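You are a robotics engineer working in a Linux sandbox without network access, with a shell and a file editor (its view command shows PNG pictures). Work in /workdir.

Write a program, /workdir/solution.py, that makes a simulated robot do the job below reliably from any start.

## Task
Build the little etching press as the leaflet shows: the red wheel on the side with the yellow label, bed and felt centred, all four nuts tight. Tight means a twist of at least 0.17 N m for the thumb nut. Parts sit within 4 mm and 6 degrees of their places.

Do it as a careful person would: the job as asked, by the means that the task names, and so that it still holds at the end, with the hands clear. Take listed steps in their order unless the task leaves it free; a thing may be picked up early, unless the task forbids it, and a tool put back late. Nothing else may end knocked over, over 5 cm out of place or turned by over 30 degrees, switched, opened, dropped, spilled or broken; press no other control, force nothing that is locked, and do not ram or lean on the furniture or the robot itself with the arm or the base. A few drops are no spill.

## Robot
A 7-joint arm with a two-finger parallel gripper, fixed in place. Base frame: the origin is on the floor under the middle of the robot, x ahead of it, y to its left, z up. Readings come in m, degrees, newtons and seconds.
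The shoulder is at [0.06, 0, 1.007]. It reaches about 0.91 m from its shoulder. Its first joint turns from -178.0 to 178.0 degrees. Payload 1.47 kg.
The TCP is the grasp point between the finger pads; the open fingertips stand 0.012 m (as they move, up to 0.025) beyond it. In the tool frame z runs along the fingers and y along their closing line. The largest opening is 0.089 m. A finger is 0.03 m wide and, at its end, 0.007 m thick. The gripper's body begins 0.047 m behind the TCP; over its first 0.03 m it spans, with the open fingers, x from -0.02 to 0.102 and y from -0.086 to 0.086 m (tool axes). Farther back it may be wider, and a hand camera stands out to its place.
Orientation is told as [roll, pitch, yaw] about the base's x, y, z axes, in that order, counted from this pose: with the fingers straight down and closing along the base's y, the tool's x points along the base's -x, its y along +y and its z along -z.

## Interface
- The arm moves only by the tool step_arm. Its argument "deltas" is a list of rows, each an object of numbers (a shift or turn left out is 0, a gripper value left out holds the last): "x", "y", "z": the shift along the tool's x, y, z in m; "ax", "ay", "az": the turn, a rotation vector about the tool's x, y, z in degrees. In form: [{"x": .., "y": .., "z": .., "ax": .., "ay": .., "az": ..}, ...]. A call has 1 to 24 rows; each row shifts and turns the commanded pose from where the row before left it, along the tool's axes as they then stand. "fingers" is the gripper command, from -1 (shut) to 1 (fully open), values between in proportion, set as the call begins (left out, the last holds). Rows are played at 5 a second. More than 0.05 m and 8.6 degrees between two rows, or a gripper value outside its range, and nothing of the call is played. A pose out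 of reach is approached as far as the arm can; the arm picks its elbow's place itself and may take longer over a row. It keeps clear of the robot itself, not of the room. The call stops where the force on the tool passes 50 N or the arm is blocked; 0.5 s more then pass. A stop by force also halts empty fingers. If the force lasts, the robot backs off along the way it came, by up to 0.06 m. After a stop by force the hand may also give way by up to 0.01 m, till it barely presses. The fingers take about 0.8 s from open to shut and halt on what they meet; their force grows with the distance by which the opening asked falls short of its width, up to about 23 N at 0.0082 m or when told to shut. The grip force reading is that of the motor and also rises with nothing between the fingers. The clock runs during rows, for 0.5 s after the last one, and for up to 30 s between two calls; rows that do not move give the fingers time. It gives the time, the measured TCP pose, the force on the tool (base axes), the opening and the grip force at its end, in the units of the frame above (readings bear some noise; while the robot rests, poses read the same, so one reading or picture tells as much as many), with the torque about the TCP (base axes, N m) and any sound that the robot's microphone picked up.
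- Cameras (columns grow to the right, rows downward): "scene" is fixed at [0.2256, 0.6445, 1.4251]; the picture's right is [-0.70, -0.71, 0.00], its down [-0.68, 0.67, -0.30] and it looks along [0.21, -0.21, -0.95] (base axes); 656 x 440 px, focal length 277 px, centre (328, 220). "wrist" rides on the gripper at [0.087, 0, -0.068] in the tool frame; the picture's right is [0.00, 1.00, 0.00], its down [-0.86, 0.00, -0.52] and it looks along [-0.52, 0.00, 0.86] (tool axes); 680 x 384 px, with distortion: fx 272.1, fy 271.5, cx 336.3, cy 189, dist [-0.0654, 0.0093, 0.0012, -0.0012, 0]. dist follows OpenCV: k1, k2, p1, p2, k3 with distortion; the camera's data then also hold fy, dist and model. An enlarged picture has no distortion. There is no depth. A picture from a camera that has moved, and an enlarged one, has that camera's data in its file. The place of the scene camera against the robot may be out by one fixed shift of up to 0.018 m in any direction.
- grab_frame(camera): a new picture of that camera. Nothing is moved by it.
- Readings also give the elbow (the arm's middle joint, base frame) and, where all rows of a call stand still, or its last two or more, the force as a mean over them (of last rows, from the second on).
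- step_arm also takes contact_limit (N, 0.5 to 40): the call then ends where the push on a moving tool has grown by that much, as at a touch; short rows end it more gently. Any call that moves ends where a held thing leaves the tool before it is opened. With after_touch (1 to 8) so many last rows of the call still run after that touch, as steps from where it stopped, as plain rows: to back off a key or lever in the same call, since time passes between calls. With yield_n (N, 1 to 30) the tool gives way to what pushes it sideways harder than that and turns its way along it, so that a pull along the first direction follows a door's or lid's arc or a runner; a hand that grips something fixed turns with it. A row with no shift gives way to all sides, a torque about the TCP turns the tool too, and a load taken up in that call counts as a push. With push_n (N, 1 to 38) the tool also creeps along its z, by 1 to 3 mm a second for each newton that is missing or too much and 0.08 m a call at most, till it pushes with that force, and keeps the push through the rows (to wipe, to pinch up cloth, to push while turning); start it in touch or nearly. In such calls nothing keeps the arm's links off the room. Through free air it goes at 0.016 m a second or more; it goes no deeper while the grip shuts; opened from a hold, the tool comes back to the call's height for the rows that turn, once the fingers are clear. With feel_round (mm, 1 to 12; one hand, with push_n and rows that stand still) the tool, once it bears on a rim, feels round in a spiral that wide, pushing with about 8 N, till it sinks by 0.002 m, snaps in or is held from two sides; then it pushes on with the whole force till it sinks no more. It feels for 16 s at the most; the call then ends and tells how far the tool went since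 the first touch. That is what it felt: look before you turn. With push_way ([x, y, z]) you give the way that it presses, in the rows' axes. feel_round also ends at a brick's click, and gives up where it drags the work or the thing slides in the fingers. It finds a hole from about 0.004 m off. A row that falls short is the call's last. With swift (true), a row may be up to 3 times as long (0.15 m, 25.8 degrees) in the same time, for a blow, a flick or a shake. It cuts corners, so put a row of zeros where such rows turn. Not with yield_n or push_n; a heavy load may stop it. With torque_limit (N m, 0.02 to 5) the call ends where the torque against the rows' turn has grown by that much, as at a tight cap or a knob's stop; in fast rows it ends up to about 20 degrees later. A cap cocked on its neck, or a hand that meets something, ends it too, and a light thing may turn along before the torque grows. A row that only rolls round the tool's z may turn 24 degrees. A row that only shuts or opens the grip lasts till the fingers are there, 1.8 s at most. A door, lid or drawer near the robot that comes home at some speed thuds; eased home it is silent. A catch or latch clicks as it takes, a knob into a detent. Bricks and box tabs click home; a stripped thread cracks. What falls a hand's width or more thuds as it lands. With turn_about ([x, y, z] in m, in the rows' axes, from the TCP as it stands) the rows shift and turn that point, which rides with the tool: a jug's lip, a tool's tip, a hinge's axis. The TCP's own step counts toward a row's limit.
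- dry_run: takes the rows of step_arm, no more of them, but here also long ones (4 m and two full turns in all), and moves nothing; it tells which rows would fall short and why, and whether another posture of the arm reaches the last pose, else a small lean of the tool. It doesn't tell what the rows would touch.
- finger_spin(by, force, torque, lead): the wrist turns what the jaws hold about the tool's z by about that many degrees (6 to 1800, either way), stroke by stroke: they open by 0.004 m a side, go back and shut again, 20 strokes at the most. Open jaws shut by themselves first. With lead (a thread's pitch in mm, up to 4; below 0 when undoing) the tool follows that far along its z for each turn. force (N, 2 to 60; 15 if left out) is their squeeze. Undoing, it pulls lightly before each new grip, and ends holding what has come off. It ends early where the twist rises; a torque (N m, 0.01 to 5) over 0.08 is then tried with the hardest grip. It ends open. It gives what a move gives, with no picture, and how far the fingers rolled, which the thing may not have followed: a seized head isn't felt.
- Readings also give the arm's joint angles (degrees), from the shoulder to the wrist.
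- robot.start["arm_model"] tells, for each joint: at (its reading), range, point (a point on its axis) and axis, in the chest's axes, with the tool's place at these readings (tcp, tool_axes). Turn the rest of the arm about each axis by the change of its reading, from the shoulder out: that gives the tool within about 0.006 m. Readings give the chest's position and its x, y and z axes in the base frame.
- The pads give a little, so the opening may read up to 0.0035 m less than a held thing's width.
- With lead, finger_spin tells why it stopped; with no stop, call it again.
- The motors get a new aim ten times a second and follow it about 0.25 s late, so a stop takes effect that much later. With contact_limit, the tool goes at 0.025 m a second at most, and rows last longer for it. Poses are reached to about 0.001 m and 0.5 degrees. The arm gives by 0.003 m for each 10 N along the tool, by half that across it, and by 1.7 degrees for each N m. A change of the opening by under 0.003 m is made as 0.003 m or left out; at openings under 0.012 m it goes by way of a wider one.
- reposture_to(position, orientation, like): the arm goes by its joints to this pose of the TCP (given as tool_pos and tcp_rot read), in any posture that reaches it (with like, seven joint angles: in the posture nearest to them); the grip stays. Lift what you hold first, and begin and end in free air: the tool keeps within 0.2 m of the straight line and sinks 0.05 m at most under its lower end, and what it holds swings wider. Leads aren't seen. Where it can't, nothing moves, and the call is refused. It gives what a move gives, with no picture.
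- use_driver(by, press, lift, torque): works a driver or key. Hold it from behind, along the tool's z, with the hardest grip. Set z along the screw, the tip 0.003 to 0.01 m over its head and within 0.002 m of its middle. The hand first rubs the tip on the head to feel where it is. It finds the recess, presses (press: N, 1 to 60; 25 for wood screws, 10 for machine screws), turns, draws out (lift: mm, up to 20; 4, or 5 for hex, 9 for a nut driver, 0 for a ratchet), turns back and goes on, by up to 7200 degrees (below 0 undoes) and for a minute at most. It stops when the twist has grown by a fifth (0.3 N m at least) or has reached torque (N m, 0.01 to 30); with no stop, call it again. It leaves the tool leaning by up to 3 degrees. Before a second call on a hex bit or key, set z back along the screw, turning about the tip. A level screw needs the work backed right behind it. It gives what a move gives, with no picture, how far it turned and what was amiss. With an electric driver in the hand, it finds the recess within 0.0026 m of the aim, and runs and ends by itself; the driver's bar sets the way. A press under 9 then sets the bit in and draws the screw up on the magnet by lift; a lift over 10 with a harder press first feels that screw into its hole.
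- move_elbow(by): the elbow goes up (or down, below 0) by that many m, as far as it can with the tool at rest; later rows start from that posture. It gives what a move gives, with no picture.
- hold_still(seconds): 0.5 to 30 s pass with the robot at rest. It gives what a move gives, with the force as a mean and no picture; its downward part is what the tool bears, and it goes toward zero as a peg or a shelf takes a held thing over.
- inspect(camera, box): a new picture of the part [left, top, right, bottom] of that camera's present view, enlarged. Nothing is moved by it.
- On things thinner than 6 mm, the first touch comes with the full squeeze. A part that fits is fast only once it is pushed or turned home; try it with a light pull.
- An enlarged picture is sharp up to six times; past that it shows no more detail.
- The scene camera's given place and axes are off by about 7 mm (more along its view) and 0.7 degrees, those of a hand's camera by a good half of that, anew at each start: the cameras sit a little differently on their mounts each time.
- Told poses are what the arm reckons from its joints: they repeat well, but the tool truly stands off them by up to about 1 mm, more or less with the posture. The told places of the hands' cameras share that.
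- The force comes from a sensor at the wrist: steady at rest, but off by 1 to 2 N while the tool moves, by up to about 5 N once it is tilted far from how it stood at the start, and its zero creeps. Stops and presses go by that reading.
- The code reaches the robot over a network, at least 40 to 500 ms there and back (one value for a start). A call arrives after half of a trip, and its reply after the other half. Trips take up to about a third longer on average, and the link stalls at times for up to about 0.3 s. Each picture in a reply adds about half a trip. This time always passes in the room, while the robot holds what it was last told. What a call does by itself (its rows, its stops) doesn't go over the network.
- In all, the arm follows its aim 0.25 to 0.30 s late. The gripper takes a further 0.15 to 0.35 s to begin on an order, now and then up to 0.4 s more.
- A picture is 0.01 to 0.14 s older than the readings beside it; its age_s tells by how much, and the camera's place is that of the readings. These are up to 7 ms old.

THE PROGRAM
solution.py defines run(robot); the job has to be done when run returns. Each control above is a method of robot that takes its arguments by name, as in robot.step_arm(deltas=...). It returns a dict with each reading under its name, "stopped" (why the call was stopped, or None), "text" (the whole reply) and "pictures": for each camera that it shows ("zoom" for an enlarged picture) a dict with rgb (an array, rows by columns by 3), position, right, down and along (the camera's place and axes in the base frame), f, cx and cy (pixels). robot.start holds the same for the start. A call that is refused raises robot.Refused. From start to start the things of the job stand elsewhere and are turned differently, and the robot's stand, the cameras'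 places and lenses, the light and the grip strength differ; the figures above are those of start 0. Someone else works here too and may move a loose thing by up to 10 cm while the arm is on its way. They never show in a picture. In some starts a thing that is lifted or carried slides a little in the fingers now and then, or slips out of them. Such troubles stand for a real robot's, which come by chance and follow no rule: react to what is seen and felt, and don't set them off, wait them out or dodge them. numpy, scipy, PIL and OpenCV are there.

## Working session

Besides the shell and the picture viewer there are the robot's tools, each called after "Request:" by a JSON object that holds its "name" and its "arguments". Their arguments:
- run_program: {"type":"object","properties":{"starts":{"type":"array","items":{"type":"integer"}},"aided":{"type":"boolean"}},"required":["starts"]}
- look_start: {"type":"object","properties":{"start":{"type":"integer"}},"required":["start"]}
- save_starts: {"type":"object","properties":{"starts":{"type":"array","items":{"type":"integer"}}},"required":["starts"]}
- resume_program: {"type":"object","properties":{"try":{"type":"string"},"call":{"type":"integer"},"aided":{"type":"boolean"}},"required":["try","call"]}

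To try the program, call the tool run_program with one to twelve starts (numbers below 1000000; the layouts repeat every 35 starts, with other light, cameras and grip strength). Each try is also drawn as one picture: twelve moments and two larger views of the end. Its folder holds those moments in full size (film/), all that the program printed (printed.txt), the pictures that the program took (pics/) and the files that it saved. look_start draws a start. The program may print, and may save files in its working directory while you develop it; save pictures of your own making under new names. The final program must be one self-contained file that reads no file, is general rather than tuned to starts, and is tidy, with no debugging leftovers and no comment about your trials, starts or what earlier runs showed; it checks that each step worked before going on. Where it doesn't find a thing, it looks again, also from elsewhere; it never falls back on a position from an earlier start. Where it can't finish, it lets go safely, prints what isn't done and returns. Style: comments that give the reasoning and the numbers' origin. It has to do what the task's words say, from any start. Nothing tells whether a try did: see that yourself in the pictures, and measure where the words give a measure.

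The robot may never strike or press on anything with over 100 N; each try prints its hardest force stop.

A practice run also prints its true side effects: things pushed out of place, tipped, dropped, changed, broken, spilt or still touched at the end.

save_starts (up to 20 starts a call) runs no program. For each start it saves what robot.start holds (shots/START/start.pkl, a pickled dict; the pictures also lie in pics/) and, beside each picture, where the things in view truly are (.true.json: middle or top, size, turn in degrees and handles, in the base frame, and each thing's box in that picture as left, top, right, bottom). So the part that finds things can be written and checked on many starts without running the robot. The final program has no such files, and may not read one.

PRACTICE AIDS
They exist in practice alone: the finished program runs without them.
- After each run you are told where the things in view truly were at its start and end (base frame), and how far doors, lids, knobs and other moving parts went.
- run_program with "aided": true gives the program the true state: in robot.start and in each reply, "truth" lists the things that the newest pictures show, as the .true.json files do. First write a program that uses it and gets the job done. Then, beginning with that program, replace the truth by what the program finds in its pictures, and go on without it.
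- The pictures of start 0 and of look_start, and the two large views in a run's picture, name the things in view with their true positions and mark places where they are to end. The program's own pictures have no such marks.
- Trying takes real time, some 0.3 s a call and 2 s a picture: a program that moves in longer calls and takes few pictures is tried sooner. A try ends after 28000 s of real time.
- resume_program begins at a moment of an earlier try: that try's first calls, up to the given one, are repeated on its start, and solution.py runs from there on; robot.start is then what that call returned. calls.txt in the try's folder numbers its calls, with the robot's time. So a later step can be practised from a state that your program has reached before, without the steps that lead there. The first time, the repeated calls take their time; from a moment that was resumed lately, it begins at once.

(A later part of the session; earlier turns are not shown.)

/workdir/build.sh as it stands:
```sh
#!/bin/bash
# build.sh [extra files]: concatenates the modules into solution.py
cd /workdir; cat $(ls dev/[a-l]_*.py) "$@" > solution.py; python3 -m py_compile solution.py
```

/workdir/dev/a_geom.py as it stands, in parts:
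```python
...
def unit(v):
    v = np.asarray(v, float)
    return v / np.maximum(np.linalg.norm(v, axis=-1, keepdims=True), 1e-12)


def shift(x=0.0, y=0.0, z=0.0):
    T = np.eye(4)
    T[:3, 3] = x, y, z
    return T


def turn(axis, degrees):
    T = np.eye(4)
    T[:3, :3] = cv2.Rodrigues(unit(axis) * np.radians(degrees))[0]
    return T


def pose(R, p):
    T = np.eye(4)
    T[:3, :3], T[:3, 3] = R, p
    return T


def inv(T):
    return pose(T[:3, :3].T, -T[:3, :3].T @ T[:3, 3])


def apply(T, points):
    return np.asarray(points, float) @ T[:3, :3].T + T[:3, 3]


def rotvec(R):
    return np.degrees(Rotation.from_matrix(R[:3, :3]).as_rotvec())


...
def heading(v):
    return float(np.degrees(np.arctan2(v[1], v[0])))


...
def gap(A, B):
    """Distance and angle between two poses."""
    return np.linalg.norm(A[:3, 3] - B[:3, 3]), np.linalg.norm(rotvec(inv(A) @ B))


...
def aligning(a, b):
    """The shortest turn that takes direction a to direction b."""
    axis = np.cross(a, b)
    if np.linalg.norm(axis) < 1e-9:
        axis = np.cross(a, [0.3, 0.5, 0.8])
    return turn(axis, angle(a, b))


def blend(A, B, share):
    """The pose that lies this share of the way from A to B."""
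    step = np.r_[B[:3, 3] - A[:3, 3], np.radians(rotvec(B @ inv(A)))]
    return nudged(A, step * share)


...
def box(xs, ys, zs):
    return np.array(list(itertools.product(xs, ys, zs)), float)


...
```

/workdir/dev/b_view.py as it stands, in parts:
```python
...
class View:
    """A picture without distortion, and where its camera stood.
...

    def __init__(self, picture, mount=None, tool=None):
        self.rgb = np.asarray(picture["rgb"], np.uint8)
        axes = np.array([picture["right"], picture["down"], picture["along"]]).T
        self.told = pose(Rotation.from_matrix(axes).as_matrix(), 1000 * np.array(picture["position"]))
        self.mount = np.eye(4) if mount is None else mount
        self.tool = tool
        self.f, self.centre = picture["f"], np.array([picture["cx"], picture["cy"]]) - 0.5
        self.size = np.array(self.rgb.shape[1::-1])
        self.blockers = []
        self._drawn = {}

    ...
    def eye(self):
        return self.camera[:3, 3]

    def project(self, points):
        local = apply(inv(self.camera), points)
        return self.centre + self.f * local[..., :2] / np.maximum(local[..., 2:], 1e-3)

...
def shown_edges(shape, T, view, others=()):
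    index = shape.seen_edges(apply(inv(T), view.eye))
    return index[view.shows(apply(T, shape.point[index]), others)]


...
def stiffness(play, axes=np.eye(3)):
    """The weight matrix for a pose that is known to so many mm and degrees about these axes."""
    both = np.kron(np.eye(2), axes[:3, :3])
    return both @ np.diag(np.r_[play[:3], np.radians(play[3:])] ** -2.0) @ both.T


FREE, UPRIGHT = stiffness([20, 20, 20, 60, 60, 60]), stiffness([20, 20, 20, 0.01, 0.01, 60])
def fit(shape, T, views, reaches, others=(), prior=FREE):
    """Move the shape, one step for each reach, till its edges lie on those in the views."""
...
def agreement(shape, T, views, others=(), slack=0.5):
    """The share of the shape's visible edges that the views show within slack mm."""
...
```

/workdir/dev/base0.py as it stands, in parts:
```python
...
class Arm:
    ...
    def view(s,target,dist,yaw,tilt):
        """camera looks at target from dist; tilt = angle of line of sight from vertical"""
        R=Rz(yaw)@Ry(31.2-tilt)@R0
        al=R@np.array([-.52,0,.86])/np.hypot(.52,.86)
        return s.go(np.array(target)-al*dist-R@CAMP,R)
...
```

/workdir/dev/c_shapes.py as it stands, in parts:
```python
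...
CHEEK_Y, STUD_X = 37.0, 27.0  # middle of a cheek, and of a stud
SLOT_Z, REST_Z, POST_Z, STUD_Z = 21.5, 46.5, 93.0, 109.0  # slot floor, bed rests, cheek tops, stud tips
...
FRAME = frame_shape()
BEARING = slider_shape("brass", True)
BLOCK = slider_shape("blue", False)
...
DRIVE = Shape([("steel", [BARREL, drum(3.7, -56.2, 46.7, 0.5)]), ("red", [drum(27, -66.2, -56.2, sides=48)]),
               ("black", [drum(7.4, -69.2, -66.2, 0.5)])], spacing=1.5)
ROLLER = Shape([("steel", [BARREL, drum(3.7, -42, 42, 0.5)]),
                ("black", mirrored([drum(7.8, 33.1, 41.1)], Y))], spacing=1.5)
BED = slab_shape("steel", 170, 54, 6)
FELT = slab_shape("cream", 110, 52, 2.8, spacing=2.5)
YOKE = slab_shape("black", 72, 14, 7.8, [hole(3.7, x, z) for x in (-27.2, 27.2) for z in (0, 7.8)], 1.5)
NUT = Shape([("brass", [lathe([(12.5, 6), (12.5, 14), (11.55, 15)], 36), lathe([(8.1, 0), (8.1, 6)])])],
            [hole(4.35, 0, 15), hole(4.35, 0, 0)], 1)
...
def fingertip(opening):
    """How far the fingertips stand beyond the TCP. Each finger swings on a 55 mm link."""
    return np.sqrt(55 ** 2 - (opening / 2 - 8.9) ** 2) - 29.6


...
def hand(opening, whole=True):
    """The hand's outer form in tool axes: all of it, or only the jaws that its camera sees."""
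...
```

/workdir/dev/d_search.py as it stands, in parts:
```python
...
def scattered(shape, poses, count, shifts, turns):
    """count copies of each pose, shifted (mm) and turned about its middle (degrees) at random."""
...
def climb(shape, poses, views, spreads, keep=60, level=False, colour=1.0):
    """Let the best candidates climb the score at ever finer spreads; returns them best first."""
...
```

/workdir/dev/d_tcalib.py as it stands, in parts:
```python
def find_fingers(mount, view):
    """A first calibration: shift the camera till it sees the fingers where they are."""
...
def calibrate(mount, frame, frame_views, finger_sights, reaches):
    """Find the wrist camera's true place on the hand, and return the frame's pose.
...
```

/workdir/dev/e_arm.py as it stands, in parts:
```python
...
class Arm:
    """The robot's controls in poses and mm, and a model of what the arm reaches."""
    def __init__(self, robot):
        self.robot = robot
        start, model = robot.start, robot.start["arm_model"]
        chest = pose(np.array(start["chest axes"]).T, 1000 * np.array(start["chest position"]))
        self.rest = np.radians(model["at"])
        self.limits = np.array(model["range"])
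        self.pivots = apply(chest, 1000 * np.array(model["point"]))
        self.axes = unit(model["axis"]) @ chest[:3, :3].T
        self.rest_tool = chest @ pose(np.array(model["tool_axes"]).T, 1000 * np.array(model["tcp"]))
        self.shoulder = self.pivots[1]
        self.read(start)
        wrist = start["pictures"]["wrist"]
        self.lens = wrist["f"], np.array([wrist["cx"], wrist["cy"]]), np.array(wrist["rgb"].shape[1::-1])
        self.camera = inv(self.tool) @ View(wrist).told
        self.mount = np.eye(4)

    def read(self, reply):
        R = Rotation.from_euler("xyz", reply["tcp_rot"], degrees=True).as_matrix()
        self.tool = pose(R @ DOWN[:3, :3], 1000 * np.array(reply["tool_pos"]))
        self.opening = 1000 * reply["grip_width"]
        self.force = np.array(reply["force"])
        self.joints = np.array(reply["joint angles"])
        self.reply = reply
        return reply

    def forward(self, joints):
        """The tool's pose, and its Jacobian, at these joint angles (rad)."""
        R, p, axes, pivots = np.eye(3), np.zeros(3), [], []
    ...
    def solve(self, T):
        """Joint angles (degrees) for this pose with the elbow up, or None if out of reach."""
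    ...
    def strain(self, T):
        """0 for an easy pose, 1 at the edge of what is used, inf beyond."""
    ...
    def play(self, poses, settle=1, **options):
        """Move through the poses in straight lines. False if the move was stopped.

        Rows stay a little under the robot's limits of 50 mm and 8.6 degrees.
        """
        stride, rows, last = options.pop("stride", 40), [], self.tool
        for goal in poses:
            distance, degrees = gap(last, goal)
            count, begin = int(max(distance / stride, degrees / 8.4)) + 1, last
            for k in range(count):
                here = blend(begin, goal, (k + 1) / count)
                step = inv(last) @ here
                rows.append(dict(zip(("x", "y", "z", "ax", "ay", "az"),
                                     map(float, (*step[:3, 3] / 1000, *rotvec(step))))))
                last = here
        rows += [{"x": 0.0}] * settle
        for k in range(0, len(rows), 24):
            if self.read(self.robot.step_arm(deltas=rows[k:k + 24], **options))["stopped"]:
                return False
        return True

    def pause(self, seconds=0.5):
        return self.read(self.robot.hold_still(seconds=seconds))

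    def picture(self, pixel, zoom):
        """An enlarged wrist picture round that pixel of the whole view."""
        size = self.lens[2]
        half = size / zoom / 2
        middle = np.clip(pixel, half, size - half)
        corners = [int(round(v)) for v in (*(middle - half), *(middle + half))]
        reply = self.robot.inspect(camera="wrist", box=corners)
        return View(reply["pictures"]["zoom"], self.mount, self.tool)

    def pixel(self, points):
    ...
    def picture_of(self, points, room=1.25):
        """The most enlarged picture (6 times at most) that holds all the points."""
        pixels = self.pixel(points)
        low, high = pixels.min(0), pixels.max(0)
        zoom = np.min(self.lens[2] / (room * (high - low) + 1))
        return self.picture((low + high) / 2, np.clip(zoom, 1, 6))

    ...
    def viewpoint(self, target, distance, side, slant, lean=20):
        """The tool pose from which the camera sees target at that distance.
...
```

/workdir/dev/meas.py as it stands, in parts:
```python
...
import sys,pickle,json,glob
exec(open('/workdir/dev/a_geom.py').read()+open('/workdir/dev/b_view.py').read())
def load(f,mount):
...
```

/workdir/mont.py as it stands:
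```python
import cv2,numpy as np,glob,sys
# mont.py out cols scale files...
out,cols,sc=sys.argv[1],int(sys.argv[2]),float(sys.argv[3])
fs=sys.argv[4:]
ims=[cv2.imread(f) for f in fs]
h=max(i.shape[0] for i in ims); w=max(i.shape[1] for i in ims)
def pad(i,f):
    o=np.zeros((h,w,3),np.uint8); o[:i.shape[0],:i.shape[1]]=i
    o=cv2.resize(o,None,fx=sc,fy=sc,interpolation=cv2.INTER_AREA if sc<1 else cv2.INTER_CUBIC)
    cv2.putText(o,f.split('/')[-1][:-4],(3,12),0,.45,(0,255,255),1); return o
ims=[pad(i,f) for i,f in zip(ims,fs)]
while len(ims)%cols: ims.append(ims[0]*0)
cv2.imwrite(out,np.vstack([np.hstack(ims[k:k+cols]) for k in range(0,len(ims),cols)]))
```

```bash
cd /workdir; python3 - <<'E'
s=open('dev/e_arm.py').read()
s=s.replace('''        self.read(start)
''','''        self.aim = np.eye(4)
        self.read(start)
''')
s=s.replace('''        self.camera = inv(self.tool) @ View(wrist).told
        self.mount = np.eye(4)
''','''        self.camera, self.pictures = inv(self.tool) @ View(wrist).told, 1
        self.mount = np.eye(4)
''')
s=s.replace('''    def read(self, reply):
''','''    def read(self, reply):
        """Take in a reply. aim is the commanded pose, from which the next rows count."""
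''')
s=s.replace('''        self.reply = reply
''','''        self.reply = reply
        # Readings are noisier than the sum of the rows, but a stop voids that sum.
        distance, degrees = gap(self.aim, self.tool)
        self.aim = blend(self.aim, self.tool, 1 if reply.get("stopped") or distance > 3 or degrees > 1.5 else 0.2)
''')
s=s.replace('''stride, rows, last = options.pop("stride", 40), [], self.tool''','''stride, rows, last = options.pop("stride", 40), [], self.aim''')
s=s.replace('''        rows += [{"x": 0.0}] * settle
        for k in range(0, len(rows), 24):
''','''                aims.append(here)
        rows += [{"x": 0.0}] * settle
        for k in range(0, len(rows), 24):
            self.aim = aims[:k + 25][-1]
''').replace("        for goal in poses:\n            distance, degrees = gap(last","        aims = [last]\n        for goal in poses:\n            distance, degrees = gap(last")
s=s.replace('''        return View(reply["pictures"]["zoom"], self.mount, self.tool)
''','''        view = View(reply["pictures"]["zoom"], self.mount)
        # The camera's told place is steadier than the tool's reading. So the offset
        # between the two is averaged, and the tool's pose is taken from the camera's.
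        self.pictures += 1
        self.camera = blend(self.camera, inv(self.tool) @ view.told, 1 / self.pictures)
        view.tool, view.opening = view.told @ inv(self.camera), self.opening
        view.blockers = [(hand(round(self.opening), False), view.tool)]
        return view
''')
s=s.replace('''    def pause(self''','''    def swing(self, goal):
        """Poses on a straight line to the goal, turned as the joints would turn the hand."""
        begin, end = self.solve(self.aim), self.solve(goal)
        if begin is None or end is None:
            return [goal]
        count = int(max(np.abs(end - begin).max() / 8, gap(self.aim, goal)[0] / 39)) + 1
        return [pose(self.forward(np.radians(begin + (end - begin) * share))[0][:3, :3],
                     self.aim[:3, 3] + (goal[:3, 3] - self.aim[:3, 3]) * share)
                for share in np.arange(1, count) / count] + [goal]

    def fingers(self, opening):
        """Drive the fingers to an opening in mm, and wait till they are there."""
        command = float(np.clip(opening / 44.4 - 1, -1, 1))
        self.read(self.robot.step_arm(deltas=[{"x": 0.0}] * 3, fingers=command))

    def pause(self''')
open('dev/e_arm.py','w').write(s)
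s=open('dev/b_view.py').read()
s=s.replace("def __init__(self, picture, mount=None, tool=None):","def __init__(self, picture, mount=None):").replace("        self.tool = tool\n","        self.tool = self.opening = None\n")
open('dev/b_view.py','w').write(s)
E
cat > dev/x_phys.py <<'E'


import pickle
LOG=open('log.txt','w')
def log(*a): print(*a,file=LOG,flush=True)
np.set_printoptions(suppress=True,precision=2)
def grasp(width,tip,c=Y,a=-Z):
    return pose(np.array([np.cross(c,a),c,a]).T,np.array(tip,float)-a*fingertip(width))
def run(robot):
    arm=Arm(robot); TR=robot.start['truth']; B=740
    def truth(name,sh):
        return [shift(*1000*np.array(t['centre']))@turn(Z,t['yaw'])@shift(*-sh.middle) for t in TR if t['name']==name]
    def go(goal,safe=B+175):
        up=lambda T: shift(z=max(0,safe-T[2,3]))@T
        arm.play([up(arm.aim)],settle=0); arm.play(arm.swing(up(goal))+[goal],settle=2)
    def state(tag): log(tag,'t',arm.reply['t'],'stop',arm.reply['stopped'],'F',arm.force,'M',arm.reply['moment'],'w',round(arm.opening,1),arm.reply['finger_force'],arm.reply.get('sound'))
    def keep(tag,v,items):
        im=np.ascontiguousarray(v.rgb[...,::-1])
        for sh,T in items:
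            for p in v.project(apply(T,sh.point[shown_edges(sh,T,v)])): cv2.circle(im,tuple(int(round(16*x)) for x in p),6,(255,0,255),-1,cv2.LINE_AA,4)
        cv2.imwrite('o_%s.jpg'%tag,im)
    F=truth('press frame',FRAME)[0]; F[2,3]=B; f=F[:3,3]; az=heading(f-arm.shoulder); V=[]
    for side,slant,d in ((az+100,35,330),(az,20,330),(az-100,35,330)):
        go(arm.viewpoint(f+(0,0,50),d,side,slant,25),B+250); V.append(arm.picture_of(f+box((-80,80),(-80,80),(0,90)),1))
    go(arm.viewpoint(f+apply(turn(Z,az),[-50,-300,0]),300,az-60,0,31),B+250)
    fs=find_fingers(arm.mount,arm.picture((340,300),1.9))
    F=calibrate(arm.mount,F,V,[fs],[5,4,3,3,2,2,1.5,1.5,1,1,1]); log('frame',F[:3,3],arm.mount[:3,3])
    jobs=[]
    for T,y in zip(truth('brass bearing',BEARING),(1,-1)): jobs.append(('bearing',BEARING,T,shift(0,y*CHEEK_Y,SLOT_Z),17,grasp(17,(0,0,5)),POST_Z))
    jobs.append(('drive',DRIVE,truth('drive roller',DRIVE)[0],shift(0,0,33.5),26,grasp(26,(0,0,-6),X),POST_Z+4))
    jobs.append(('bed',BED,truth('press bed',BED)[0],shift(0,0,REST_Z),54,grasp(54,(54,0,1)),STUD_Z))
    jobs.append(('felt',FELT,truth('felt pad',FELT)[0],shift(0,0,52.5),52,grasp(52,(54,0,-2)),STUD_Z))
    jobs.append(('roller',ROLLER,truth('top roller',ROLLER)[0],shift(0,0,68.5),26,grasp(26,(0,0,-6),X),POST_Z+8))
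    for T,y in zip(truth('pressure block',BLOCK),(1,-1)): jobs.append(('block',BLOCK,T,shift(0,y*CHEEK_Y,76.5),17,grasp(17,(0,0,7)),POST_Z))
    for T,y in zip(truth('yoke bar',YOKE),(1,-1)): jobs.append(('yoke',YOKE,T,shift(0,y*CHEEK_Y,POST_Z),14,grasp(14,(0,0,1)),STUD_Z))
    for T,(x,y) in zip(truth('thumb nut',NUT),((1,1),(-1,-1),(1,-1),(-1,1))): jobs.append(('nut',NUT,T,shift(x*STUD_X,y*CHEEK_Y,101),25,grasp(25,(0,0,5)),STUD_Z))
    for n,(name,sh,T,seat,w,G,mouth) in enumerate(jobs):
        tag='%02d%s'%(n,name); log('=====',tag)
        tw=[np.eye(4)] if name=='drive' else [turn(Z,a) for a in range(0,360,30 if name=='nut' else 180)]
        o=[(max(arm.strain(T@a@G@turn(Z,fl)),arm.strain(F@seat@b@G@turn(Z,fl)))+.01*k,a,b,fl) for k,(a,b,fl) in enumerate(itertools.product(tw,tw if name!='nut' else [np.eye(4),turn(Z,180)],(0,180)))]
        o=[(c+(5 if name in('bed','felt') and fl==0 else 0),a,b,fl) for c,a,b,fl in o]
        c,a,b,fl=min(o,key=lambda x:x[0]); log('strain',c,fl)
        T=T@a; G=G@turn(Z,fl); seat=seat@b
        arm.fingers(min(w+30,88))
        V=[]
        for dy in(-35,35):
            go(shift(z=120)@T@G@shift(0,dy,0),B+140 if dy>0 else B+175); V.append(arm.picture_of(apply(T,sh.corners),1.6))
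        P=climb(sh,scattered(sh,T[None],500,2*np.ones(3),np.ones(3)*(8 if 'roller' in name else 3)),V,(2,1,.5),20,colour=0)
        P=[fit(sh,p,V,(1.5,1,.7,.5,.5)) for p in P[:4]]; T1=max(P,key=lambda p:agreement(sh,p,V))
        if name in('drive','roller'):
            y=T1[:3,1]; x=unit(np.cross(y,Z)); T1[:3,:3]=np.array([x,y,np.cross(x,y)]).T
        else:
            T1=fit(sh,pose(turn(Z,heading((T if name=='nut' else T1)[:3,0]))[:3,:3],T1[:3,3]),V,(1,.7,.5),prior=UPRIGHT)
            if name=='nut': T1[:3,:3]=T[:3,:3]
        log('pose',T1[:3,3],(inv(T)@T1)[:3,3],rotvec(inv(T)@T1),agreement(sh,T1,V)); T=T1; keep(tag+'a',V[1],[(sh,T)])
        arm.fingers(w+12)
        arm.play([T@G@shift(z=-25)],settle=1); ok=arm.play([T@G],stride=5,contact_limit=6); state('down')
        arm.fingers(w-9); state('grip')
        H=inv(arm.tool)@T
        arm.play([shift(z=15)@arm.aim],stride=5); arm.pause(); state('lifted')
        hover=shift(z=mouth+10-seat[2,3])@F@seat
        go(hover@inv(H)); state('hover')
        v=arm.picture_of(np.vstack([apply(hover,sh.corners),apply(F,box((-38,38),seat[1,3]+np.array([-8,8]),(80,109)))]),1.2)
        v.blockers=[(hand(w,False),v.tool)]
        T2=fit(sh,v.tool@H,[v],(2,1.5,1,.7,.5,.4),prior=stiffness([3,.2,3,1,8,1],v.tool)); H2=inv(v.tool)@T2
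        F2=fit(FRAME,F,[v],(1.5,1,.7,.5),[(sh,T2)],prior=stiffness([.5,.5,.2,.01,.01,.3]))
        log('in hand',H2[:3,3]-H[:3,3],rotvec(H2@inv(H)),agreement(sh,T2,[v]),'frame',(inv(F)@F2)[:3,3],agreement(FRAME,F2,[v],[(sh,T2)])); keep(tag+'b',v,[(sh,T2),(FRAME,F2)])
        if name in('drive','roller','nut'):
            ax=Z if name=='nut' else Y; H2[:3,:3]=(aligning(H[:3,:3]@ax,H2[:3,:3]@ax)@H)[:3,:3]
        at=lambda z: shift(z=z-seat[2,3])@F@seat@inv(H2)
        zs=lambda: (inv(F)@arm.tool@H2)[:3,3]
        arm.play([at(mouth+3)],stride=4)
        drop={'bed':5.5,'felt':1.5}.get(name,-1.5)
        ok=arm.play([at(max(mouth-6,seat[2,3]+drop))],stride=1.5,contact_limit=5); state('mouth'); log(zs())
        if ok and name!='nut':
            ok=arm.play([at(seat[2,3]+drop+4)],stride=5,contact_limit=8,settle=0); state('slide'); log(zs())
            ok=arm.play([at(seat[2,3]+drop)],stride=1,contact_limit=4); state('seat'); log(zs())
        arm.pause(); state('rest'); log(zs())
        if name=='nut':
            for k in range(4):
                r=arm.read(robot.finger_spin(by=1800,force=15,torque=0.25,lead=1.0)); arm.aim=arm.tool; log(r['text']); log(zs(),{k:v for k,v in r.items() if k not in('text','truth','pictures') and k not in robot.start})
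                if r['stopped'] or 'twist' in r['text']: break
        arm.fingers(w+6); state('open')
        arm.play([shift(z=20)@arm.aim],stride=5,contact_limit=8); state('up')
        arm.play([shift(z=max(0,B+175-arm.aim[2,3]))@arm.aim],settle=2)
        v=arm.picture_of(apply(F,box((-60,60),(-45,45),(20,115))),1); keep(tag+'c',v,[(sh,F@seat)])
E
./build.sh dev/x_phys.py
```

```text
(no output)
```

Request:
{"name": "run_program", "arguments": {"starts": [0], "aided": true}}

```text
start 0: the program ran to its end; ended at 1110 s after 374 calls; force stops 0; side effects: none; picture: runs/010_start0/film.png
truly, at the start (base frame, m): press frame middle [0.364, 0.51, 0.795], turned 133.0 degrees; drive roller middle [0.233, 0.589, 0.778], turned -45.0 degrees; press bed middle [0.217, 0.74, 0.76], turned -45.0 degrees; felt pad middle [0.131, 0.7, 0.758], turned -62.0 degrees; top roller middle [0.144, 0.613, 0.761], turned -31.0 degrees; brass bearing middle [0.46, 0.431, 0.748], turned -36.0 degrees; pressure block middle [0.486, 0.374, 0.756], turned -68.0 degrees; yoke bar middle [0.547, 0.41, 0.761], turned -45.0 degrees; brass bearing middle [0.519, 0.344, 0.756], turned -45.0 degrees; pressure block middle [0.628, 0.199, 0.748], turned -163.0 degrees; yoke bar middle [0.622, 0.335, 0.761], turned -45.0 degrees; thumb nut middle [0.434, 0.336, 0.755], turned -45.0 degrees; thumb nut middle [0.467, 0.278, 0.755], turned 97.0 degrees; thumb nut middle [0.514, 0.249, 0.755], turned -4.0 degrees; thumb nut middle [0.586, 0.224, 0.755], turned 79.0 degrees; roller board middle [0.189, 0.67, 0.756], turned -45.0 degrees
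truly, at the end (base frame, m): press frame middle [0.363, 0.51, 0.795], turned 133.0 degrees; drive roller middle [0.373, 0.516, 0.771], turned 130.0 degrees; press bed middle [0.366, 0.507, 0.79], turned 133.0 degrees; felt pad middle [0.362, 0.507, 0.794], turned 132.0 degrees; top roller middle [0.362, 0.509, 0.809], turned -47.0 degrees; pressure block middle [0.336, 0.485, 0.824], turned 133.0 degrees; yoke bar middle [0.337, 0.485, 0.837], turned 133.0 degrees; brass bearing middle [0.439, 0.461, 0.758], turned -155.0 degrees; pressure block middle [0.39, 0.536, 0.824], turned 134.0 degrees; yoke bar middle [0.39, 0.535, 0.837], turned 134.0 degrees; thumb nut middle [0.318, 0.505, 0.849], turned 113.0 degrees; thumb nut middle [0.409, 0.516, 0.849], turned 116.0 degrees; thumb nut middle [0.355, 0.465, 0.849], turned 105.0 degrees; press leaflet middle [0.551, 0.638, 0.873], turned -46.0 degrees; fittings board middle [0.535, 0.323, 0.748], turned -45.0 degrees; roller board middle [0.192, 0.669, 0.756], turned -44.0 degrees
```

```bash
cd /workdir; cut -c1-260 runs/010_start0/log.txt | head -150
```

```text
frame [365.06 509.91 740.25] [ 1.21 -1.78 -2.97]
===== 00bearing
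strain 0.0 0
pose [461.26 430.39 739.23] [ 1.38  0.25 -0.77] [ 0.  -0.  -0.4] 0.8493919100069769
down t 41.2 stop None F [0.1 0.1 0.2] M [-0.02, 0.03, 0.0] w 28.8 0.2 None
grip t 43.0 stop None F [0.1 0.  0.3] M [-0.03, 0.03, 0.0] w 17.2 20.5 None
lifted t 45.8 stop None F [ 0.1  0.  -0.2] M [-0.01, 0.02, 0.01] w 17.2 20.1 None
hover t 54.6 stop None F [ 0.1  0.1 -0.1] M [-0.02, 0.04, 0.01] w 17.2 20.4 None
in hand [-0.28 -0.29  0.2 ] [-0.97 -1.18 -0.59] 0.8087430045171354 frame [0.58 0.17 0.03] 0.7480221521630064
mouth t 58.3 stop stopped in row 8: the force on the tool changed by as much as was asked; the commanded pose now lies on the row's line, as far along as the tool got F [-0.7  0.2  0.3] M [-0.04, 0.05, 0.01] w 17.2 20.6 None
[-0.06 37.02 90.2 ]
rest t 59.4 stop None F [-0.8  0.1 -0.3] M [-0.02, 0.03, 0.0] w 17.2 20.5 None
[-0.06 37.02 90.3 ]
open t 61.2 stop None F [0.1 0.1 0. ] M [-0.03, 0.03, 0.0] w 23.6 0.0 None
up t 63.1 stop None F [-0.1  0.2 -0.2] M [-0.03, 0.0, 0.0] w 23.6 0.1 None
===== 01bearing
strain 0.0 0
pose [520.15 342.92 748.38] [1.58 0.05 0.38] [ 0.   -0.   -0.08] 0.8468143291615173
down t 82.9 stop None F [-0.2  0.1  0. ] M [-0.02, -0.03, 0.0] w 29.6 0.1 None
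grip t 84.5 stop None F [0.2 0.1 0.2] M [-0.01, -0.02, 0.0] w 17.2 21.4 None
lifted t 87.3 stop None F [-0.2  0.3 -0.3] M [-0.06, -0.03, 0.0] w 17.2 21.6 None
hover t 93.1 stop stopped in row 18: the held thing left the tool; the commanded pose is now the measured one F [-0.3  0.   0. ] M [-0.01, -0.06, -0.01] w 6.8 0.0 None
in hand [-0.92  0.02 -0.08] [ 0.11 -1.38  0.16] 0.490926431735674 frame [ 0.14  0.29 -0.03] 0.7246866059489013
mouth t 101.1 stop None F [-0.3  0.2  0.1] M [-0.04, -0.04, 0.0] w 6.8 0.0 None
[ -0.03 -37.08  87.39]
slide t 102.3 stop stopped in row 3: the force on the tool changed by as much as was asked; the commanded pose now lies on the row's line, as far along as the tool got F [-0.5 -0.1  0.2] M [-0.04, -0.06, 0.0] w 7.2 0.1 None
[ -0.3  -37.51  86.69]
seat t 103.8 stop stopped in row 4: the force on the tool changed by as much as was asked; the commanded pose now lies on the row's line, as far along as the tool got F [-0.3  0.   0.6] M [-0.02, -0.06, 0.0] w 6.8 0.0 None
[ -0.31 -37.23  86.59]
rest t 104.9 stop None F [-0.5  0.   0.3] M [-0.02, -0.05, 0.0] w 6.8 0.1 None
[ -0.24 -37.3   86.59]
open t 106.5 stop None F [-0.5  0.1  0. ] M [-0.02, -0.08, -0.01] w 22.8 0.0 None
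up t 108.4 stop None F [-0.5 -0.1  0. ] M [0.0, -0.06, -0.01] w 22.8 0.0 None
===== 02drive
strain 0.7689418612730509 180
pose [242.21 596.43 778.16] [1.26 0.51 0.16] [ 0.92 -0.   -0.07] 0.6539002588265828
down t 129.5 stop None F [-0.4  0.  -0.3] M [-0.01, -0.06, 0.0] w 38.0 0.0 None
grip t 131.2 stop None F [-0.5  1.  -0.1] M [0.0, -0.04, -0.02] w 26.0 19.4 None
lifted t 133.9 stop None F [-0.4  0.3 -3.2] M [0.0, -0.11, -0.01] w 26.0 19.1 None
hover t 145.9 stop None F [-0.3  0.3 -3.1] M [-0.09, 0.02, -0.01] w 26.0 19.3 None
in hand [-0.04  0.41 -0.08] [ 0.06 -0.54 -0.18] 0.4341362369016781 frame [ 0.27  0.2  -0.38] 0.5868181021973266
mouth t 149.5 stop None F [-0.3  0.2 -3.2] M [-0.08, 0.01, -0.01] w 26.0 19.3 None
[ 0.06  0.35 90.69]
slide t 152.3 stop None F [-0.3  0.1 -3. ] M [-0.09, 0.01, -0.01] w 26.0 19.1 None
[-0.3   0.47 36.09]
seat t 154.2 stop None F [-0.1  0.7 -1.2] M [-0.11, 0.02, 0.0] w 26.0 19.3 None
[ 0.34  0.27 32.39]
rest t 155.3 stop None F [-0.1  0.7 -0.7] M [-0.11, 0.03, 0.0] w 26.0 18.8 None
[ 0.27  0.52 32.29]
open t 157.0 stop None F [-0.3  0.2 -0.2] M [-0.05, -0.05, -0.01] w 32.4 0.1 None
up t 158.8 stop None F [-0.3  0.3 -0.4] M [-0.05, -0.04, -0.01] w 32.4 0.0 None
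===== 03bed
strain inf 0
pose [221.32 738.13 751.49] [ 4.38  1.74 -5.51] [-0.    0.   -0.06] 0.8579051403518035
down t 177.9 stop None F [-0.2  0.2 -0.3] M [-0.04, -0.01, -0.01] w 65.6 0.1 None
grip t 179.7 stop None F [0.  0.6 0.1] M [-0.05, -0.01, -0.03] w 54.0 19.8 None
lifted t 181.7 stop None F [-0.1  0.4  0.3] M [-0.05, -0.03, -0.03] w 54.0 20.0 None
hover t 189.3 stop None F [-0.2  0.2 -1.8] M [0.03, 0.02, -0.02] w 54.0 20.1 None
in hand [-0.04 -0.05 -0.52] [0.05 0.57 0.75] 0.18072018246636828 frame [ 0.39  0.01 -0.1 ] 0.4692386309114802
mouth t 193.0 stop None F [-0.2  0.1 -1.9] M [0.04, 0.04, 0.0] w 54.0 20.1 None
[  0.55   0.57 103.17]
slide t 195.7 stop None F [-0.3  0.2 -1.7] M [0.03, 0.02, 0.0] w 54.0 20.0 None
[ 0.41  0.57 56.07]
seat t 197.6 stop None F [ 0.2 -0.6  1. ] M [-0.19, -0.31, -0.04] w 54.0 20.3 None
[ 0.14 -0.31 53.35]
rest t 198.7 stop None F [-0.5  0.5  0.3] M [-0.12, -0.18, 0.02] w 54.0 19.8 None
[ 1.17  0.52 53.26]
open t 200.1 stop None F [-0.3  0.2 -0.3] M [-0.03, -0.04, -0.01] w 60.4 0.0 None
up t 202.0 stop None F [-0.3  0.2 -0.4] M [-0.04, -0.03, -0.01] w 60.4 0.0 None
===== 04felt
strain 0.5715891593166923 180
pose [132.24 699.59 756.28] [ 0.95  0.9  -0.32] [ 0.   -0.   -0.24] 0.7853082319818493
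down t 217.0 stop None F [-0.2  0.1 -0.3] M [-0.03, -0.02, 0.0] w 64.4 0.1 None
grip t 219.3 stop None F [-3.3  1.3  0.5] M [0.06, 0.03, -0.1] w 52.4 22.6 None
lifted t 222.1 stop None F [-0.2  0.3 -0.5] M [-0.05, -0.03, 0.0] w 52.4 22.7 None
hover t 231.2 stop None F [-0.3  0.3 -0.4] M [-0.06, -0.02, 0.0] w 52.4 22.2 None
in hand [-0.85  0.11  0.59] [-0.39  0.19  0.03] 0.32061301493129846 frame [0.05 0.01 0.  ] 0.5065767927233182
mouth t 234.9 stop None F [-0.4  0.3 -0.6] M [-0.05, -0.05, 0.01] w 52.4 22.7 None
[  0.38   0.06 103.25]
slide t 237.6 stop None F [-1.9  1.2  0. ] M [-0.02, 0.0, 0.05] w 52.4 22.9 None
[ 0.26  0.54 58.52]
seat t 239.5 stop None F [-2.2  1.9  1.5] M [0.03, -0.04, 0.07] w 52.4 22.9 None
[ 0.54 -0.31 56.12]
rest t 240.6 stop None F [-2.2  1.8  1.4] M [0.03, -0.05, 0.08] w 52.4 22.5 None
[ 0.54 -0.31 56.12]
open t 242.8 stop None F [-2.6  1.9  0.2] M [0.0, 0.0, 0.08] w 57.6 0.0 None
up t 244.7 stop None F [-0.8  0.8 -0.7] M [-0.05, 0.02, 0.01] w 57.6 0.1 None
===== 05roller
strain 0.02 0
pose [147.24 611.19 759.6 ] [ 3.71  0.11 -1.4 ] [-0.03 -0.    0.66] 0.7979717916296994
down t 260.5 stop None F [ 1.1 -0.4  3.4] M [-0.06, -0.11, -0.02] w 38.4 1.2 None
grip t 266.1 stop None F [-1.  -2.3 13. ] M [-0.06, -0.27, -0.04] w 25.2 23.2 None
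lifted t 268.9 stop None F [ 0.   0.2 -2.6] M [-0.03, 0.01, -0.01] w 25.2 22.5 None
hover t 273.1 stop None F [ 0.   0.  -2.4] M [-0.02, 0.01, 0.0] w 25.2 22.2 None
in hand [-0.59 -0.1   0.12] [ 0.02  0.18 -1.43] 0.4665467877671355 frame [0.3  0.28 0.01] 0.3367951678672047
mouth t 276.9 stop None F [-0.1  0.2 -2.6] M [-0.04, -0.01, -0.01] w 25.2 22.4 None
[ 0.22 -0.19 95.92]
slide t 278.6 stop None F [ 1.1 -2.4 -1.9] M [-0.11, -0.02, 0.3] w 25.6 22.3 None
[-0.86  0.06 72.05]
seat t 280.5 stop None F [ 1.8 -2.  -0.3] M [-0.08, -0.01, 0.3] w 25.6 22.7 None
[-0.92 -0.39 69.24]
rest t 281.6 stop None F [ 1.9 -2.  -0.5] M [-0.06, -0.04, 0.29] w 25.6 22.6 None
[-0.92 -0.39 69.14]
open t 283.2 stop None F [0.  0.1 0. ] M [-0.03, 0.01, -0.02] w 32.0 0.0 None
up t 285.1 stop None F [-0.1  0.1 -0.1] M [-0.03, -0.01, -0.02] w 32.0 0.1 None
===== 06block
strain 0.0 0
pose [487.25 372.87 747.04] [ 1.52  0.74 -0.96] [-0.   -0.    0.14] 0.8889031774708426
down t 301.6 stop None F [-0.1  0.1  0. ] M [-0.02, 0.01, 0.0] w 28.8 0.1 None
grip t 303.2 stop None F [ 0.  -0.1  0. ] M [-0.01, 0.01, -0.01] w 17.2 18.7 None
lifted t 306.0 stop None F [-0.1  0.1 -0.1] M [-0.01, -0.02, 0.0] w 17.2 18.9 None
hover t 314.1 stop None F [ 0.1  0.  -0.1] M [-0.02, 0.02, 0.01] w 16.8 19.2 None
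in hand [-0.83 -0.31  0.77] [-1.3  -0.81 -0.96] 0.754756556286424 frame [ 0.25  0.27 -0.03] 0.483901361102654
mouth t 317.8 stop stopped in row 8: the force on the tool changed by as much as was asked; the commanded pose now lies on the row's line, as far along as the tool got F [-0.4 -0.2  0.3] M [-0.01, 0.06, -0.01] w 16.8 18.9 None
[ 0.35 36.8  90.22]
rest t 318.9 stop None F [-0.3 -0.4  0.1] M [-0.01, 0.04, 0.0] w 16.8 18.6 None
[ 0.21 36.65 90.42]
open t 320.6 stop None F [ 0.1  0.  -0.1] M [-0.02, 0.02, 0.0] w 23.2 0.1 None
up t 322.4 stop None F [ 0.2  0.2 -0.1] M [-0.04, 0.05, -0.01] w 23.2 0.0 None
===== 07block
strain 0.0 0
pose [629.09 197.91 739.72] [-0.72  1.36 -0.28] [-0.   -0.    0.01] 0.8878882837733206
down t 339.0 stop None F [ 0.1  0.1 -0.1] M [-0.02, 0.02, 0.0] w 29.2 0.0 None
grip t 340.7 stop None F [0.  0.1 0. ] M [-0.03, 0.01, -0.01] w 16.8 18.0 None
lifted t 343.4 stop None F [ 0.2  0.2 -0.2] M [-0.03, 0.04, -0.01] w 16.8 17.1 None
hover t 348.8 stop None F [ 0.   0.1 -0.1] M [-0.03, 0.02, -0.01] w 16.8 18.3 None
in hand [-2.27  0.1   1.87] [0.54 0.06 0.23] 0.7948928726169825 frame [ 0.35  0.37 -0.07] 0.49553772850239175
mouth t 352.5 stop None F [-2.1  2.1  2.2] M [0.03, 0.08, 0.01] w 16.8 18.0 None
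[  1.53 -36.58  87.71]
slide t 353.6 stop None F [-2.2  3.8  0.7] M [0.05, 0.07, -0.02] w 16.8 17.8 None
[  2.43 -36.27  79.82]
seat t 355.5 stop None F [-3.   2.9  3. ] M [0.03, 0.05, -0.05] w 16.8 17.7 None
[  2.37 -36.98  77.42]
rest t 356.6 stop None F [-2.8  3.2  2.3] M [0.04, 0.05, -0.03] w 16.8 17.9 None
[  2.5  -36.69  76.62]
open t 358.7 stop None F [ 0.   0.2 -0.2] M [-0.04, 0.0, 0.0] w 23.2 0.0 None
up t 360.5 stop None F [ 0.   0.  -0.2] M [-0.01, -0.01, 0.01] w 23.2 0.0 None
===== 08yoke
strain 0.0 0
pose [548.84 408.83 756.54] [ 2.13  0.47 -0.56] [ 0.    0.   -0.04] 0.8012207675303863
down t 380.5 stop None F [ 0.   0.1 -0.1] M [-0.02, 0.0, 0.01] w 26.0 0.0 None
grip t 382.2 stop None F [ 0.   0.1 -0.1] M [0.0, 0.0, 0.01] w 14.0 20.3 None
lifted t 385.0 stop None F [ 0.2  0.  -0.6] M [0.01, 0.04, -0.01] w 14.0 20.5 None
hover t 393.6 stop None F [ 0.2  0.  -0.6] M [-0.01, 0.05, 0.0] w 14.0 20.6 None
in hand [ 0.42 -0.04  0.61] [-0.1  -0.01 -0.18] 0.8166246739221035 frame [ 0.33  0.17 -0.02] 0.4399961984947718
mouth t 397.2 stop stopped in row 8: the force on the tool changed by as much as was asked; the commanded pose now lies on the row's line, as far along as the tool got F [-0.3  0.   0.4] M [-0.04, 0.05, -0.02] w 14.0 20.0 None
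[  0.74  36.44 107.8 ]
rest t 398.3 stop None F [-0.4 -0.1  0. ] M [-0.03, 0.04, -0.02] w 14.0 20.5 None
[  0.74  36.44 107.8 ]
open t 400.0 stop None F [0.2 0.1 0. ] M [-0.02, 0.05, -0.01] w 20.4 0.0 None
```

View /workdir/runs/010_start0/film.png

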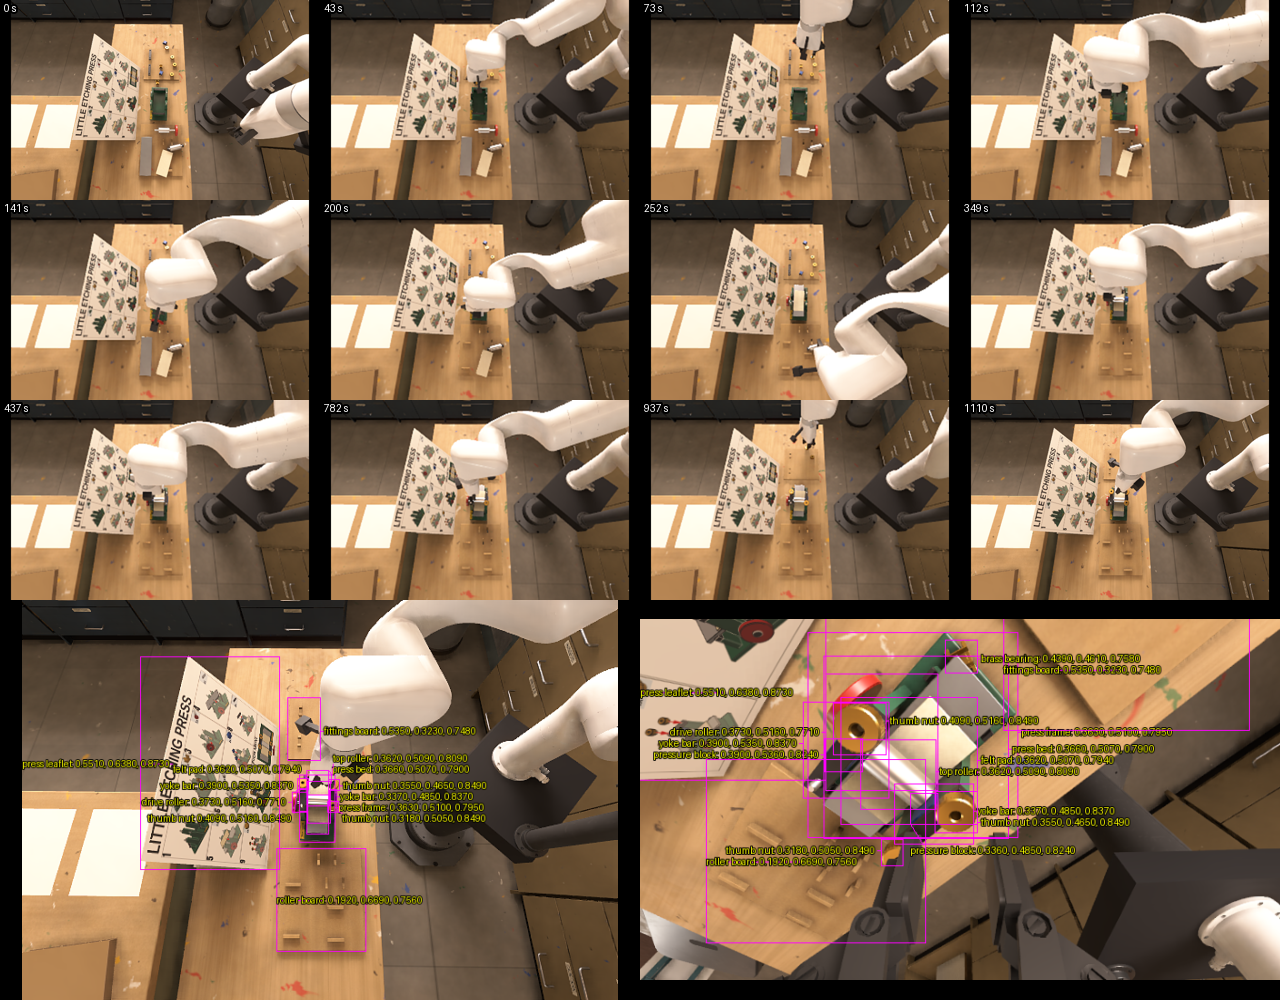

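```bash
cd /workdir; sed -n '151,$p' runs/010_start0/log.txt | grep -v -E '^(joint angles|elbow|chest|tool_pos|tcp_rot|force|moment|grip_width|finger_force|down|grip|lifted|hover|strain|pose)' | cut -c1-400 | head -90
```

```text
up t 401.9 stop None F [ 0.1  0.  -0.3] M [0.0, 0.03, -0.01] w 20.4 0.1 None
===== 09yoke
in hand [ 0.68 -0.2   0.39] [-0.65  0.37 -0.12] 0.8025421281800229 frame [ 0.24  0.37 -0.02] 0.3768898946140823
mouth t 440.8 stop stopped in row 7: the force on the tool changed by as much as was asked; the commanded pose now lies on the row's line, as far along as the tool got F [-0.7 -0.4 -0.4] M [0.02, 0.05, 0.02] w 14.0 19.4 None
[  0.74 -36.99 107.18]
rest t 441.9 stop None F [-0.7 -0.1 -0.7] M [0.03, 0.06, 0.01] w 14.0 20.3 None
[  0.75 -37.32 107.48]
open t 443.9 stop None F [ 0.2 -0.1 -0.1] M [0.01, 0.03, 0.0] w 20.4 0.0 None
up t 445.8 stop None F [ 0.  -0.2 -0.3] M [0.02, 0.01, 0.0] w 20.4 0.0 None
===== 10nut
in hand [ 0.81  0.25 -0.32] [1.32 0.46 0.  ] 0.8222057515547673 frame [0.3  0.17 0.03] 0.2448892750539215
mouth t 483.2 stop stopped in row 6: the force on the tool changed by as much as was asked; the commanded pose now lies on the row's line, as far along as the tool got F [-0.2 -0.3  0.3] M [0.03, -0.01, 0.0] w 24.8 22.3 None
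[ 27.59  37.18 106.93]
rest t 484.3 stop None F [-0.2 -0.2  0. ] M [0.03, 0.0, 0.0] w 24.8 22.8 None
[ 27.59  37.18 106.93]
t: 546.8
mean force: [0.0, -0.15, -0.12]
fingers rolled: 970.0
strokes: 6
[ 27.57  38.04 104.25] {'mean force': [0.0, -0.15, -0.12], 'fingers rolled': 970.0, 'strokes': 6}
t: 608.0
mean force: [0.04, -0.34, 0.16]
fingers rolled: 880.0
strokes: 6
[ 27.35  37.81 101.93] {'mean force': [0.04, -0.34, 0.16], 'fingers rolled': 880.0, 'strokes': 6}
t: 677.3
mean force: [-0.04, -0.37, 0.17]
fingers rolled: 423.0
strokes: 8
stopped: the twist at the wrist rose to the torque asked for
[ 31.    39.02 101.36] {'mean force': [-0.04, -0.37, 0.17], 'fingers rolled': 423.0, 'strokes': 8}
open t 678.9 stop None F [ 0.  -0.4  0.2] M [0.06, 0.01, -0.02] w 30.8 0.0 None
up t 680.8 stop None F [ 0.1 -0.5  0.2] M [0.07, 0.02, -0.02] w 30.8 0.0 None
===== 11nut
in hand [-0.12 -0.13  0.71] [-0.7   0.29 -0.  ] 0.8717904149537988 frame [0.23 0.47 0.03] 0.35224616760963917
mouth t 718.5 stop stopped in row 7: the force on the tool changed by as much as was asked; the commanded pose now lies on the row's line, as far along as the tool got F [-0.2 -0.9  0.2] M [0.02, 0.03, 0.0] w 24.8 19.1 None
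[-26.9  -36.38 107.19]
rest t 719.6 stop None F [-1.9 -2.8  1.1] M [0.02, 0.04, 0.0] w 24.8 19.3 None
[-26.83 -36.39 107.09]
t: 782.3
mean force: [-0.1, -0.31, 0.42]
fingers rolled: 970.0
strokes: 6
[-25.71 -36.56 104.09] {'mean force': [-0.1, -0.31, 0.42], 'fingers rolled': 970.0, 'strokes': 6}
t: 843.5
mean force: [-0.17, -0.34, 0.37]
fingers rolled: 890.0
strokes: 6
[-26.29 -35.94 100.59] {'mean force': [-0.17, -0.34, 0.37], 'fingers rolled': 890.0, 'strokes': 6}
t: 879.3
mean force: [0.05, -0.51, 0.39]
fingers rolled: 308.0
strokes: 4
stopped: the twist at the wrist rose to the torque asked for
[-26.49 -36.55  99.  ] {'mean force': [0.05, -0.51, 0.39], 'fingers rolled': 308.0, 'strokes': 4}
open t 881.0 stop None F [-0.2 -0.4  0.3] M [0.04, -0.02, -0.02] w 30.4 0.1 None
up t 882.9 stop None F [ 0.1 -0.5  0.4] M [0.06, 0.01, -0.03] w 30.4 0.1 None
===== 12nut
in hand [-0.87  0.02  1.07] [0.01 2.08 0.  ] 0.3421013292031459 frame [0.22 0.13 0.02] 0.3583189100481526
mouth t 915.8 stop None F [ 0.1 -0.5  0.9] M [0.05, 0.02, -0.01] w 15.6 0.1 None
[ 26.3  -36.93 102.91]
rest t 916.9 stop None F [ 0.1 -0.5  0.9] M [0.05, 0.02, -0.02] w 15.6 0.0 None
[ 26.37 -37.05 103.11]
t: 919.4
mean force: [0.09, -0.45, 0.91]
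fingers rolled: 0.0
strokes: 0
stopped: the jaws are shut, and hold nothing
[ 26.37 -37.05 103.01] {'mean force': [0.09, -0.45, 0.91], 'fingers rolled': 0.0, 'strokes': 0}
open t 921.2 stop None F [ 0.  -0.5  0.9] M [0.06, 0.01, -0.02] w 30.8 0.0 None
up t 923.1 stop None F [ 0.1 -0.5  0.8] M [0.06, 0.02, -0.01] w 30.8 0.0 None
===== 13nut
in hand [-0.3   0.38  0.45] [ 1.96  0.38 -0.02] 0.7983528727108489 frame [ 0.25  0.17 -0.02] 0.263507371009219
mouth t 951.3 stop stopped in row 6: the force on the tool changed by as much as was asked; the commanded pose now lies on the row's line, as far along as the tool got F [-0.6 -0.7  1.1] M [0.0, 0.04, -0.02] w 24.8 18.5 None
[-26.61  37.53 107.13]
rest t 952.5 stop None F [-2.7 -1.4  1.6] M [0.0, 0.03, -0.03] w 24.8 18.4 None
[-26.56  37.53 107.13]
t: 1018.0
mean force: [-0.53, -0.51, 0.83]
fingers rolled: 1130.0
strokes: 7
[-26.54  36.38 102.08] {'mean force': [-0.53, -0.51, 0.83], 'fingers rolled': 1130.0, 'strokes': 7}
t: 1080.2
mean force: [-0.91, -0.87, 0.05]
fingers rolled: 900.0
strokes: 6
[-26.85  35.49  97.97] {'mean force': [-0.91, -0.87, 0.05], 'fingers rolled': 900.0, 'strokes': 6}
t: 1104.8
mean force: [-0.4, -0.59, 0.63]
fingers rolled: 131.0
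```

```bash
cd /workdir; python3 mont.py m.png 3 1 runs/010_start0/o_{00bearingb,00bearingc,02driveb,03bedb,04feltb,05rollerb,07blockb,08yokeb,10nutb,10nutc,13nutb,13nutc}.jpg
```

```text
(no output)
```

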